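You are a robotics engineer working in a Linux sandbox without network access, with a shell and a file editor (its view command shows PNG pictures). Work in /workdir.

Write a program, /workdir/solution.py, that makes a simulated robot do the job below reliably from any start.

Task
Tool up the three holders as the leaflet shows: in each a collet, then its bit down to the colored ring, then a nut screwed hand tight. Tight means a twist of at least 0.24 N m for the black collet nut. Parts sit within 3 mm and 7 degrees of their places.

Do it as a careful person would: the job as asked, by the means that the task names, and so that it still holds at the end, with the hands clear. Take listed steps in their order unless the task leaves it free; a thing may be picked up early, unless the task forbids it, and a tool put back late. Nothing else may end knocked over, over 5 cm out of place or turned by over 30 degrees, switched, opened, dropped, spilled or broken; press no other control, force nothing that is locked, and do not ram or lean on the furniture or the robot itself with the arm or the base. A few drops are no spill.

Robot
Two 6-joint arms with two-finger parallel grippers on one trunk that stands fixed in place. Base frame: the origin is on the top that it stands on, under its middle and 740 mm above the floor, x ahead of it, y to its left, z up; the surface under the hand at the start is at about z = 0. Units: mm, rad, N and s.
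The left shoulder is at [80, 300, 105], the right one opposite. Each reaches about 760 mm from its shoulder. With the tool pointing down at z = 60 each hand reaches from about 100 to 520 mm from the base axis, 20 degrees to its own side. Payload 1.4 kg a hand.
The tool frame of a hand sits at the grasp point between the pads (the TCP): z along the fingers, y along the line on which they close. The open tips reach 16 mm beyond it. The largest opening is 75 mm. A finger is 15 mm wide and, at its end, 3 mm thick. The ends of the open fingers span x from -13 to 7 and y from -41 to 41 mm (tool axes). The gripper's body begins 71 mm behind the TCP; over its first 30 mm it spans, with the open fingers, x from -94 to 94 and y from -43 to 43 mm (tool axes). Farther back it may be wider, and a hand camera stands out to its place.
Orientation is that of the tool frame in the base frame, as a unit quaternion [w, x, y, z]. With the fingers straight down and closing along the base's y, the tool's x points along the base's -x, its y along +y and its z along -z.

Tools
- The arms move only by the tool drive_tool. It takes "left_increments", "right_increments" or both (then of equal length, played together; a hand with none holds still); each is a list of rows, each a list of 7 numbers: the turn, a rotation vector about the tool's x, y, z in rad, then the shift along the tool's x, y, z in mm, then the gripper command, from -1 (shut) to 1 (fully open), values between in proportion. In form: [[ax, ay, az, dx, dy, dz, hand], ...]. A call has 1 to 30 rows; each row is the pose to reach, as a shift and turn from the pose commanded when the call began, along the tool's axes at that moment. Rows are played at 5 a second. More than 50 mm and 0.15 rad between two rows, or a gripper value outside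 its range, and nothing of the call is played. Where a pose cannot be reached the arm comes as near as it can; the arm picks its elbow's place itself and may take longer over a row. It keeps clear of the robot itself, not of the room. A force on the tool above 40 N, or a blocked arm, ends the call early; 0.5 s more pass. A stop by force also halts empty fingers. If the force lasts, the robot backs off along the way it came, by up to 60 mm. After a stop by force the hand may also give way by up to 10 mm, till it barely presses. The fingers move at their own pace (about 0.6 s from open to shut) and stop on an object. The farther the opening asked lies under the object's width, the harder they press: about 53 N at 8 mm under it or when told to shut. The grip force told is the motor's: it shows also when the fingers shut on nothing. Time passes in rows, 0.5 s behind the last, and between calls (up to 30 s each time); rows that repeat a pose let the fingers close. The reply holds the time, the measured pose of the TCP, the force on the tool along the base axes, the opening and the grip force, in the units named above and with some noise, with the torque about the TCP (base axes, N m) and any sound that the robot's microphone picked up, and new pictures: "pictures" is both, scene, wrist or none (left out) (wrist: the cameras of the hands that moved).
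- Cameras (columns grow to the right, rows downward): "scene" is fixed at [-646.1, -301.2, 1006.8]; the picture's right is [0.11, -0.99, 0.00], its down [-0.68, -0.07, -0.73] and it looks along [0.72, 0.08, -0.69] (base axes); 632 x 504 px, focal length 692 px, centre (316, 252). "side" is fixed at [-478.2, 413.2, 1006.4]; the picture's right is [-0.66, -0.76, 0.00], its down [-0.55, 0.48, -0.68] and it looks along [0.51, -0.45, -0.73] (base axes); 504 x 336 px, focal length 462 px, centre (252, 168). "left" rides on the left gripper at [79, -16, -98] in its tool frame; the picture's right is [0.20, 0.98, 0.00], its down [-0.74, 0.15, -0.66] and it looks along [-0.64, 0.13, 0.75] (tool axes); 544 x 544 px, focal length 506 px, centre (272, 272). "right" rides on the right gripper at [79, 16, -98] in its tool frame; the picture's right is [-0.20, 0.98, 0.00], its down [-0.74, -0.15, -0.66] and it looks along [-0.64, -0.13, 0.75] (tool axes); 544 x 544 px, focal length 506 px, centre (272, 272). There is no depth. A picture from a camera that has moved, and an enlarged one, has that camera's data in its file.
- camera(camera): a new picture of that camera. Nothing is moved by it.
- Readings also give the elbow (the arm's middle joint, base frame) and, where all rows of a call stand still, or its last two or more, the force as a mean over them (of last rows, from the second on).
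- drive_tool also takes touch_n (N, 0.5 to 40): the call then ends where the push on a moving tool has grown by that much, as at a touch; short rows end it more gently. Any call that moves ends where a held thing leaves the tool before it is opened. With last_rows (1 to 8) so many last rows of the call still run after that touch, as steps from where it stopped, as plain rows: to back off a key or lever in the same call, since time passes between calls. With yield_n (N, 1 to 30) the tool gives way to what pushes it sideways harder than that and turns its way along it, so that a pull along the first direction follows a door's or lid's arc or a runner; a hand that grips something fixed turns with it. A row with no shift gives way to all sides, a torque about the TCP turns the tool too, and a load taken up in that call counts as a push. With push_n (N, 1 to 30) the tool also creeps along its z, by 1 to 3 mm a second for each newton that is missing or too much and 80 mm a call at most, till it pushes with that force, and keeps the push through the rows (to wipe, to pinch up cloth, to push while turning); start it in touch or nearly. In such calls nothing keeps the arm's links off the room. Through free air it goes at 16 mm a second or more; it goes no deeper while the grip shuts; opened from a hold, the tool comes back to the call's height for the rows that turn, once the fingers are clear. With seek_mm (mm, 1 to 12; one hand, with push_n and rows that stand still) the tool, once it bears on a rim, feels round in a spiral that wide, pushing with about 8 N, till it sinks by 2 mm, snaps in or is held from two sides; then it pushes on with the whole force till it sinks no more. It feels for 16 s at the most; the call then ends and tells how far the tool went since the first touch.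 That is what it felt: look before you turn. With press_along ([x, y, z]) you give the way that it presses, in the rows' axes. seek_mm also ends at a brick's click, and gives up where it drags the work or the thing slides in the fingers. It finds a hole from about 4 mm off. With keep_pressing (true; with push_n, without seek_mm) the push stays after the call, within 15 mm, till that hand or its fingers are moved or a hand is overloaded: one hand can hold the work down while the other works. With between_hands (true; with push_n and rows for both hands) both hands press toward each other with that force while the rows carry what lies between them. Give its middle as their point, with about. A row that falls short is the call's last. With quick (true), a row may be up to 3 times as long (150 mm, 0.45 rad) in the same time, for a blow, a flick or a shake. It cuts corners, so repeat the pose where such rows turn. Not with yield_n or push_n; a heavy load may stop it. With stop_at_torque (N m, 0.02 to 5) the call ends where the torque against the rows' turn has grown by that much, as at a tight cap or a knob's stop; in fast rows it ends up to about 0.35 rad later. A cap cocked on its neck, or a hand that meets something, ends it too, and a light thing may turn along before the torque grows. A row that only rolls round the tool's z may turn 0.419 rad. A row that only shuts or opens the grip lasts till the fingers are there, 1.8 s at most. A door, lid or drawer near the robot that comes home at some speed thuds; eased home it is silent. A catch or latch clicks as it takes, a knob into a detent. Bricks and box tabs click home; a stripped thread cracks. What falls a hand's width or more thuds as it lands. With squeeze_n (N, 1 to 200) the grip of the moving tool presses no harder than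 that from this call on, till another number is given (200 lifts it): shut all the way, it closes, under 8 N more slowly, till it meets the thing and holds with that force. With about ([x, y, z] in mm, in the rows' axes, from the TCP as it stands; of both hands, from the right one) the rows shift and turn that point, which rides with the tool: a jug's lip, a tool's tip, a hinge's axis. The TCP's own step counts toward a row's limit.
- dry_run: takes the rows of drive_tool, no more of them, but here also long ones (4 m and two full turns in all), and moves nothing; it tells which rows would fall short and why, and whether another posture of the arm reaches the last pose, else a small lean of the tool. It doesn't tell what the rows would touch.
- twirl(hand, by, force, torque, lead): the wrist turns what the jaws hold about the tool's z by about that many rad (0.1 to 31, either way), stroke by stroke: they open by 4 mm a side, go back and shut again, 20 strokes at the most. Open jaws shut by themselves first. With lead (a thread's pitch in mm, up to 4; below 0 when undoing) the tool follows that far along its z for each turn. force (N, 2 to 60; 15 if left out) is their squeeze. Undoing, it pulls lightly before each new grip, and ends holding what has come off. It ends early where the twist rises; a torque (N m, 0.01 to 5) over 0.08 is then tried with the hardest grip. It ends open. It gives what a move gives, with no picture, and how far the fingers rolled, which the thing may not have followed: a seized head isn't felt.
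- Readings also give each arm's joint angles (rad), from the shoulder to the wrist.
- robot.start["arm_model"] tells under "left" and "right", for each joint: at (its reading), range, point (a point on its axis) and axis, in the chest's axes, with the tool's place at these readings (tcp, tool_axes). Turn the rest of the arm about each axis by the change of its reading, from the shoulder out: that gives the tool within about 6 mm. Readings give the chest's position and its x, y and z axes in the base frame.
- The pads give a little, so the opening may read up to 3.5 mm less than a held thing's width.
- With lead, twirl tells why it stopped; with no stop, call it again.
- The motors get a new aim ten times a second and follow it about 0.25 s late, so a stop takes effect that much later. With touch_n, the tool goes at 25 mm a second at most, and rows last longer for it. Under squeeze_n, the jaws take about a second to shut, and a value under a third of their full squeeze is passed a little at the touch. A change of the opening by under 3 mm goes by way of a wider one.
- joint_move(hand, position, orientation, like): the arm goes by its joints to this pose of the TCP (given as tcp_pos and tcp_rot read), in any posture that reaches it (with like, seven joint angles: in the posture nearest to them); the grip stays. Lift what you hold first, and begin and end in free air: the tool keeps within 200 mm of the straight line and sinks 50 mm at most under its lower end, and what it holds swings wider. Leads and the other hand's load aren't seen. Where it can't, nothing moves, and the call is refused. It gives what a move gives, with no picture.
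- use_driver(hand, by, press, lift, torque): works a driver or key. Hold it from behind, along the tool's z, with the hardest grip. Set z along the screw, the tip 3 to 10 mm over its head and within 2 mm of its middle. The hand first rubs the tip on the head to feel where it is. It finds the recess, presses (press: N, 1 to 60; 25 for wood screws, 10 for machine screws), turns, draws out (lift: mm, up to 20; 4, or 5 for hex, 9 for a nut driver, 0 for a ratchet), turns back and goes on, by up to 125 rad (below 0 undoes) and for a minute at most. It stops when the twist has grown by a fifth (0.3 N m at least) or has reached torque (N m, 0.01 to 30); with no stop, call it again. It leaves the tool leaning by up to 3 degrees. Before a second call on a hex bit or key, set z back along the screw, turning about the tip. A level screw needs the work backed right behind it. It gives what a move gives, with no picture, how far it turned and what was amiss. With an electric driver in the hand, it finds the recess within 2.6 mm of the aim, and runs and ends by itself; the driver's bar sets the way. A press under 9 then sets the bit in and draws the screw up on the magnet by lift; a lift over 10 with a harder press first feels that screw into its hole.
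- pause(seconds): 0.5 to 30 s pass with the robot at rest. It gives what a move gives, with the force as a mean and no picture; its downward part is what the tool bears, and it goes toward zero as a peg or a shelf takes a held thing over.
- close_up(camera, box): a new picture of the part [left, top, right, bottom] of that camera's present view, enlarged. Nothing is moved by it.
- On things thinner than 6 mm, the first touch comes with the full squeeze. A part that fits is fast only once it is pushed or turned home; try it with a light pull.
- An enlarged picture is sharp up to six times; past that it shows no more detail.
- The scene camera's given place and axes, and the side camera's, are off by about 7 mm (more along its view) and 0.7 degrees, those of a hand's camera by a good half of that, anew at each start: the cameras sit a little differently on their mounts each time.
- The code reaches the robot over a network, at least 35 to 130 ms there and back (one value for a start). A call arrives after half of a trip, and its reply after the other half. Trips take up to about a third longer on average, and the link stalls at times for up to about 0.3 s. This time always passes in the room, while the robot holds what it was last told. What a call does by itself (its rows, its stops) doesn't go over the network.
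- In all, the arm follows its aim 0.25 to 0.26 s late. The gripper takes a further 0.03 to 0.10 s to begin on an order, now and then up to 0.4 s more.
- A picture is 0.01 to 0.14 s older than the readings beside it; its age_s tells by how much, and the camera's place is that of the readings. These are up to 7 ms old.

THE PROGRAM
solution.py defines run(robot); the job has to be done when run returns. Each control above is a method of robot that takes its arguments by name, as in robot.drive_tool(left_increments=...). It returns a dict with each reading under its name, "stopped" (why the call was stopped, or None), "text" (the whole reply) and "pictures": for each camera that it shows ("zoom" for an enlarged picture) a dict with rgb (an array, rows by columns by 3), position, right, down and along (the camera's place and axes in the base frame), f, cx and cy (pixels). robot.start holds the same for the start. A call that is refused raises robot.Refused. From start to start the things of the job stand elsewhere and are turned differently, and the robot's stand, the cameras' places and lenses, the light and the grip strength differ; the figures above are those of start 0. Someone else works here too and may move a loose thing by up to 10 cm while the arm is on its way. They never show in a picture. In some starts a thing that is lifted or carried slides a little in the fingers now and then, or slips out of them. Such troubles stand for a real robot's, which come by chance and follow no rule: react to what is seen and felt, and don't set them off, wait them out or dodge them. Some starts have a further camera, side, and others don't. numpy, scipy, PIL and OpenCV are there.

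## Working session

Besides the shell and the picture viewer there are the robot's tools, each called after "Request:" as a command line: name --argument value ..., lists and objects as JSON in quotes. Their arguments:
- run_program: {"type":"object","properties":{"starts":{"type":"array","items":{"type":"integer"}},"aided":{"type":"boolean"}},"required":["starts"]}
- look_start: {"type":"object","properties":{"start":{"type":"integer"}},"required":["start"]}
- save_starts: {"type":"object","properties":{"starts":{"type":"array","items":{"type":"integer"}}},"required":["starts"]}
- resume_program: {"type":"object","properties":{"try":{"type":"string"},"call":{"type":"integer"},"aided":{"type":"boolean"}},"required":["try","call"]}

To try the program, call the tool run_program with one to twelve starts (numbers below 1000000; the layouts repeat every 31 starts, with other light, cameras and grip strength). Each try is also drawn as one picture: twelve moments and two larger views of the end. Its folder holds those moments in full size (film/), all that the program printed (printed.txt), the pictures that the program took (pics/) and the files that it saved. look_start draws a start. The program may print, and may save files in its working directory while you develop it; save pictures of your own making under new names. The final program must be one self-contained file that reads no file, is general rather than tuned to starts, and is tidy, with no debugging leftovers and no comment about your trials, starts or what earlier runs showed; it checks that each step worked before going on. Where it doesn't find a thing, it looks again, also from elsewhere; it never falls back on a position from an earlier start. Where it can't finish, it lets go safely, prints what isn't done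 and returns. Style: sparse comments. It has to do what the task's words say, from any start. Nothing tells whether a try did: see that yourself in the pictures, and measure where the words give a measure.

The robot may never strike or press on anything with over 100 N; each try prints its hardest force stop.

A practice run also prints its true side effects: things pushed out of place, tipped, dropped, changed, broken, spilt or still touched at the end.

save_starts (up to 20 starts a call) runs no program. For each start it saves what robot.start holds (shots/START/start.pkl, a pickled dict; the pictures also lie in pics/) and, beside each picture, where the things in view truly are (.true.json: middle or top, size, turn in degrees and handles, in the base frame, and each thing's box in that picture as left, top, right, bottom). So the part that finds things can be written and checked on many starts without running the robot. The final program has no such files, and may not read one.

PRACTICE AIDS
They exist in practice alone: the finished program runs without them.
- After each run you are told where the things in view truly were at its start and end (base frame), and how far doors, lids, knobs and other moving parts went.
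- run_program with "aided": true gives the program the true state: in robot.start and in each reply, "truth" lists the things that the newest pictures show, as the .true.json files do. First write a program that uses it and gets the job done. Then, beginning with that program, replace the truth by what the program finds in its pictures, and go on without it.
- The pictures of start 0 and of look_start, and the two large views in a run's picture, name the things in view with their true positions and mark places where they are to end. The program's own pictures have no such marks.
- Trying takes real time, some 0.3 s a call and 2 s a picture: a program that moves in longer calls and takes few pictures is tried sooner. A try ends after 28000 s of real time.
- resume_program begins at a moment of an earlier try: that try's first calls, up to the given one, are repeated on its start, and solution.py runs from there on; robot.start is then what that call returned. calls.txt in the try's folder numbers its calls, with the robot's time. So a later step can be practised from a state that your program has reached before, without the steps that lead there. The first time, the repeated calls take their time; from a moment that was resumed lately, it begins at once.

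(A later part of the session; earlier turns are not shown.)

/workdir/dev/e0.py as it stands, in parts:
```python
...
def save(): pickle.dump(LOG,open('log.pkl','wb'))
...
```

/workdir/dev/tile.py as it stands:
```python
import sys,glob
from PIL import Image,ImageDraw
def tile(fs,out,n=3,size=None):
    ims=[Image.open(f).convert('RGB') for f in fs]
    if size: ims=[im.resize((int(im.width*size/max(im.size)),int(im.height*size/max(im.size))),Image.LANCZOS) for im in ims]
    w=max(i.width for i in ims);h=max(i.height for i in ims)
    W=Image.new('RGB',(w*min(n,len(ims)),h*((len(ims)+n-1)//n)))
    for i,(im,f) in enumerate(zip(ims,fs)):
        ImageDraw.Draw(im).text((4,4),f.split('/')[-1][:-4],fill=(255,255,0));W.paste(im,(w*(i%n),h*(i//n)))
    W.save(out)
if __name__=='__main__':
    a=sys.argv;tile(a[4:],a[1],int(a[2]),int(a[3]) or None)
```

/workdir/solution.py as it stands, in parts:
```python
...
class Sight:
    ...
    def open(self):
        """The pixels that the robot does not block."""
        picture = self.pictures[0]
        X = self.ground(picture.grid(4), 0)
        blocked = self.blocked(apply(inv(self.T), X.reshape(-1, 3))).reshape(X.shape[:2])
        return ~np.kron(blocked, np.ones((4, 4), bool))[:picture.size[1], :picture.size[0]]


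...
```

```bash
cd /workdir; cmp solution.py old/final_v7.py && echo same; for d in runs/052_*; do echo ${d#*start} printed:$(wc -c < $d/printed.txt) $(ls $d/pics | grep "_scene.png" | sed 's/.png//' | tr '\n' ' ') "| hand" $(ls $d/pics | grep -c "_right.png\|_left.png"); done; python3 - <<'E'
from PIL import Image, ImageDraw
import glob
S=[113,114,118,120,121,122,123]
W=Image.new('RGB',(4*330,2*264))
for i,s in enumerate(S):
    im=Image.open(sorted(glob.glob(f'runs/052_start{s}/film/*.png'))[-1]).convert('RGB').resize((330,264),Image.LANCZOS); ImageDraw.Draw(im).text((3,3),str(s),fill=(255,255,0)); W.paste(im,(i%4*330,i//4*264))
W.save('v/a.png')
E
```

```text
same
112 printed:0 000_scene | hand 58
113 printed:0 000_scene | hand 57
114 printed:0 000_scene 370_scene | hand 62
115 printed:0 000_scene | hand 58
116 printed:0 000_scene | hand 57
117 printed:0 000_scene | hand 60
118 printed:0 000_scene | hand 58
119 printed:0 000_scene | hand 59
120 printed:0 000_scene | hand 68
121 printed:0 000_scene | hand 56
122 printed:0 000_scene | hand 59
123 printed:0 000_scene | hand 62
```

View /workdir/v/a.png

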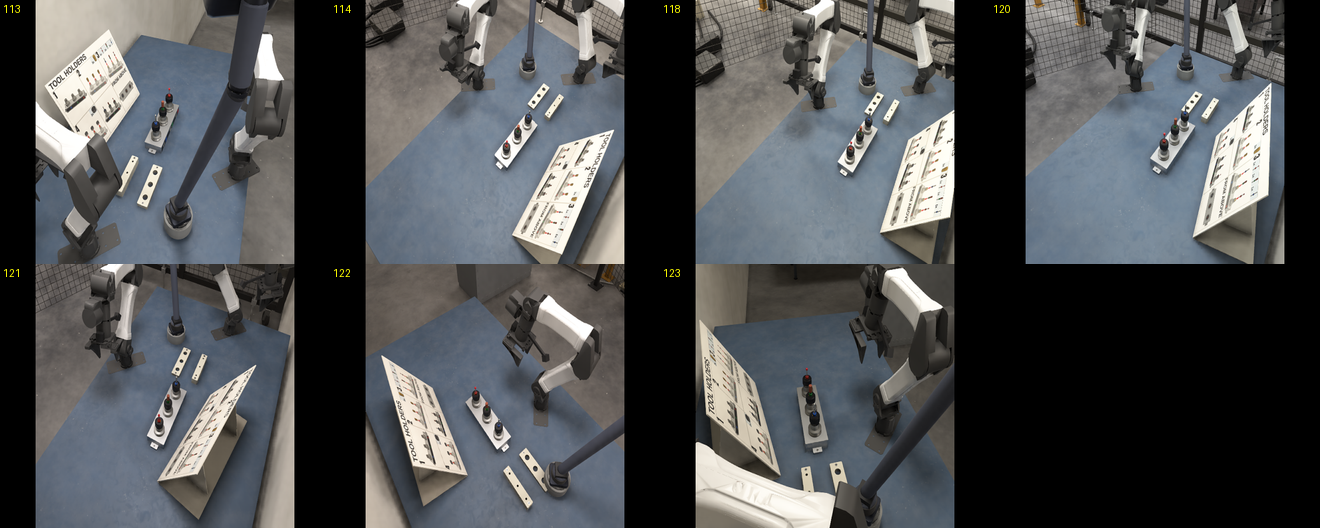

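```bash
cd /workdir; p(){ ls runs/052_start$1/pics/*.png | grep "_right\|_left"; }; python3 dev/tile.py v/a.png 12 125 $(p 114 | tail -12) $(p 120 | sed -n '5,28p') $(p 120 | tail -12)
```

```text
(no output)
```

View /workdir/v/a.png

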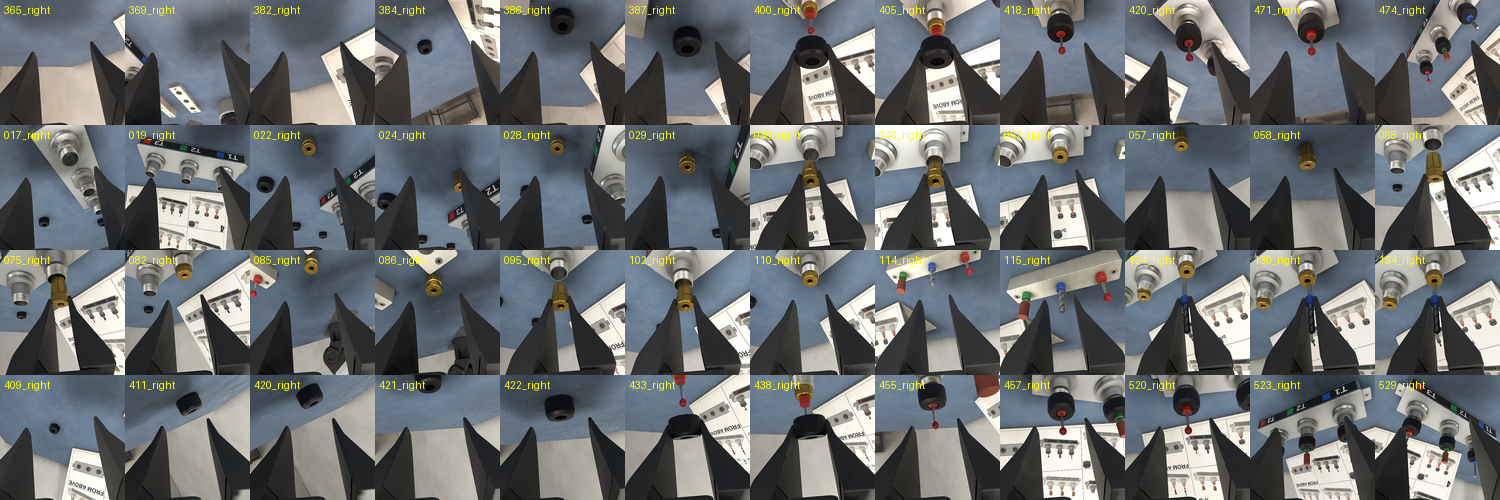

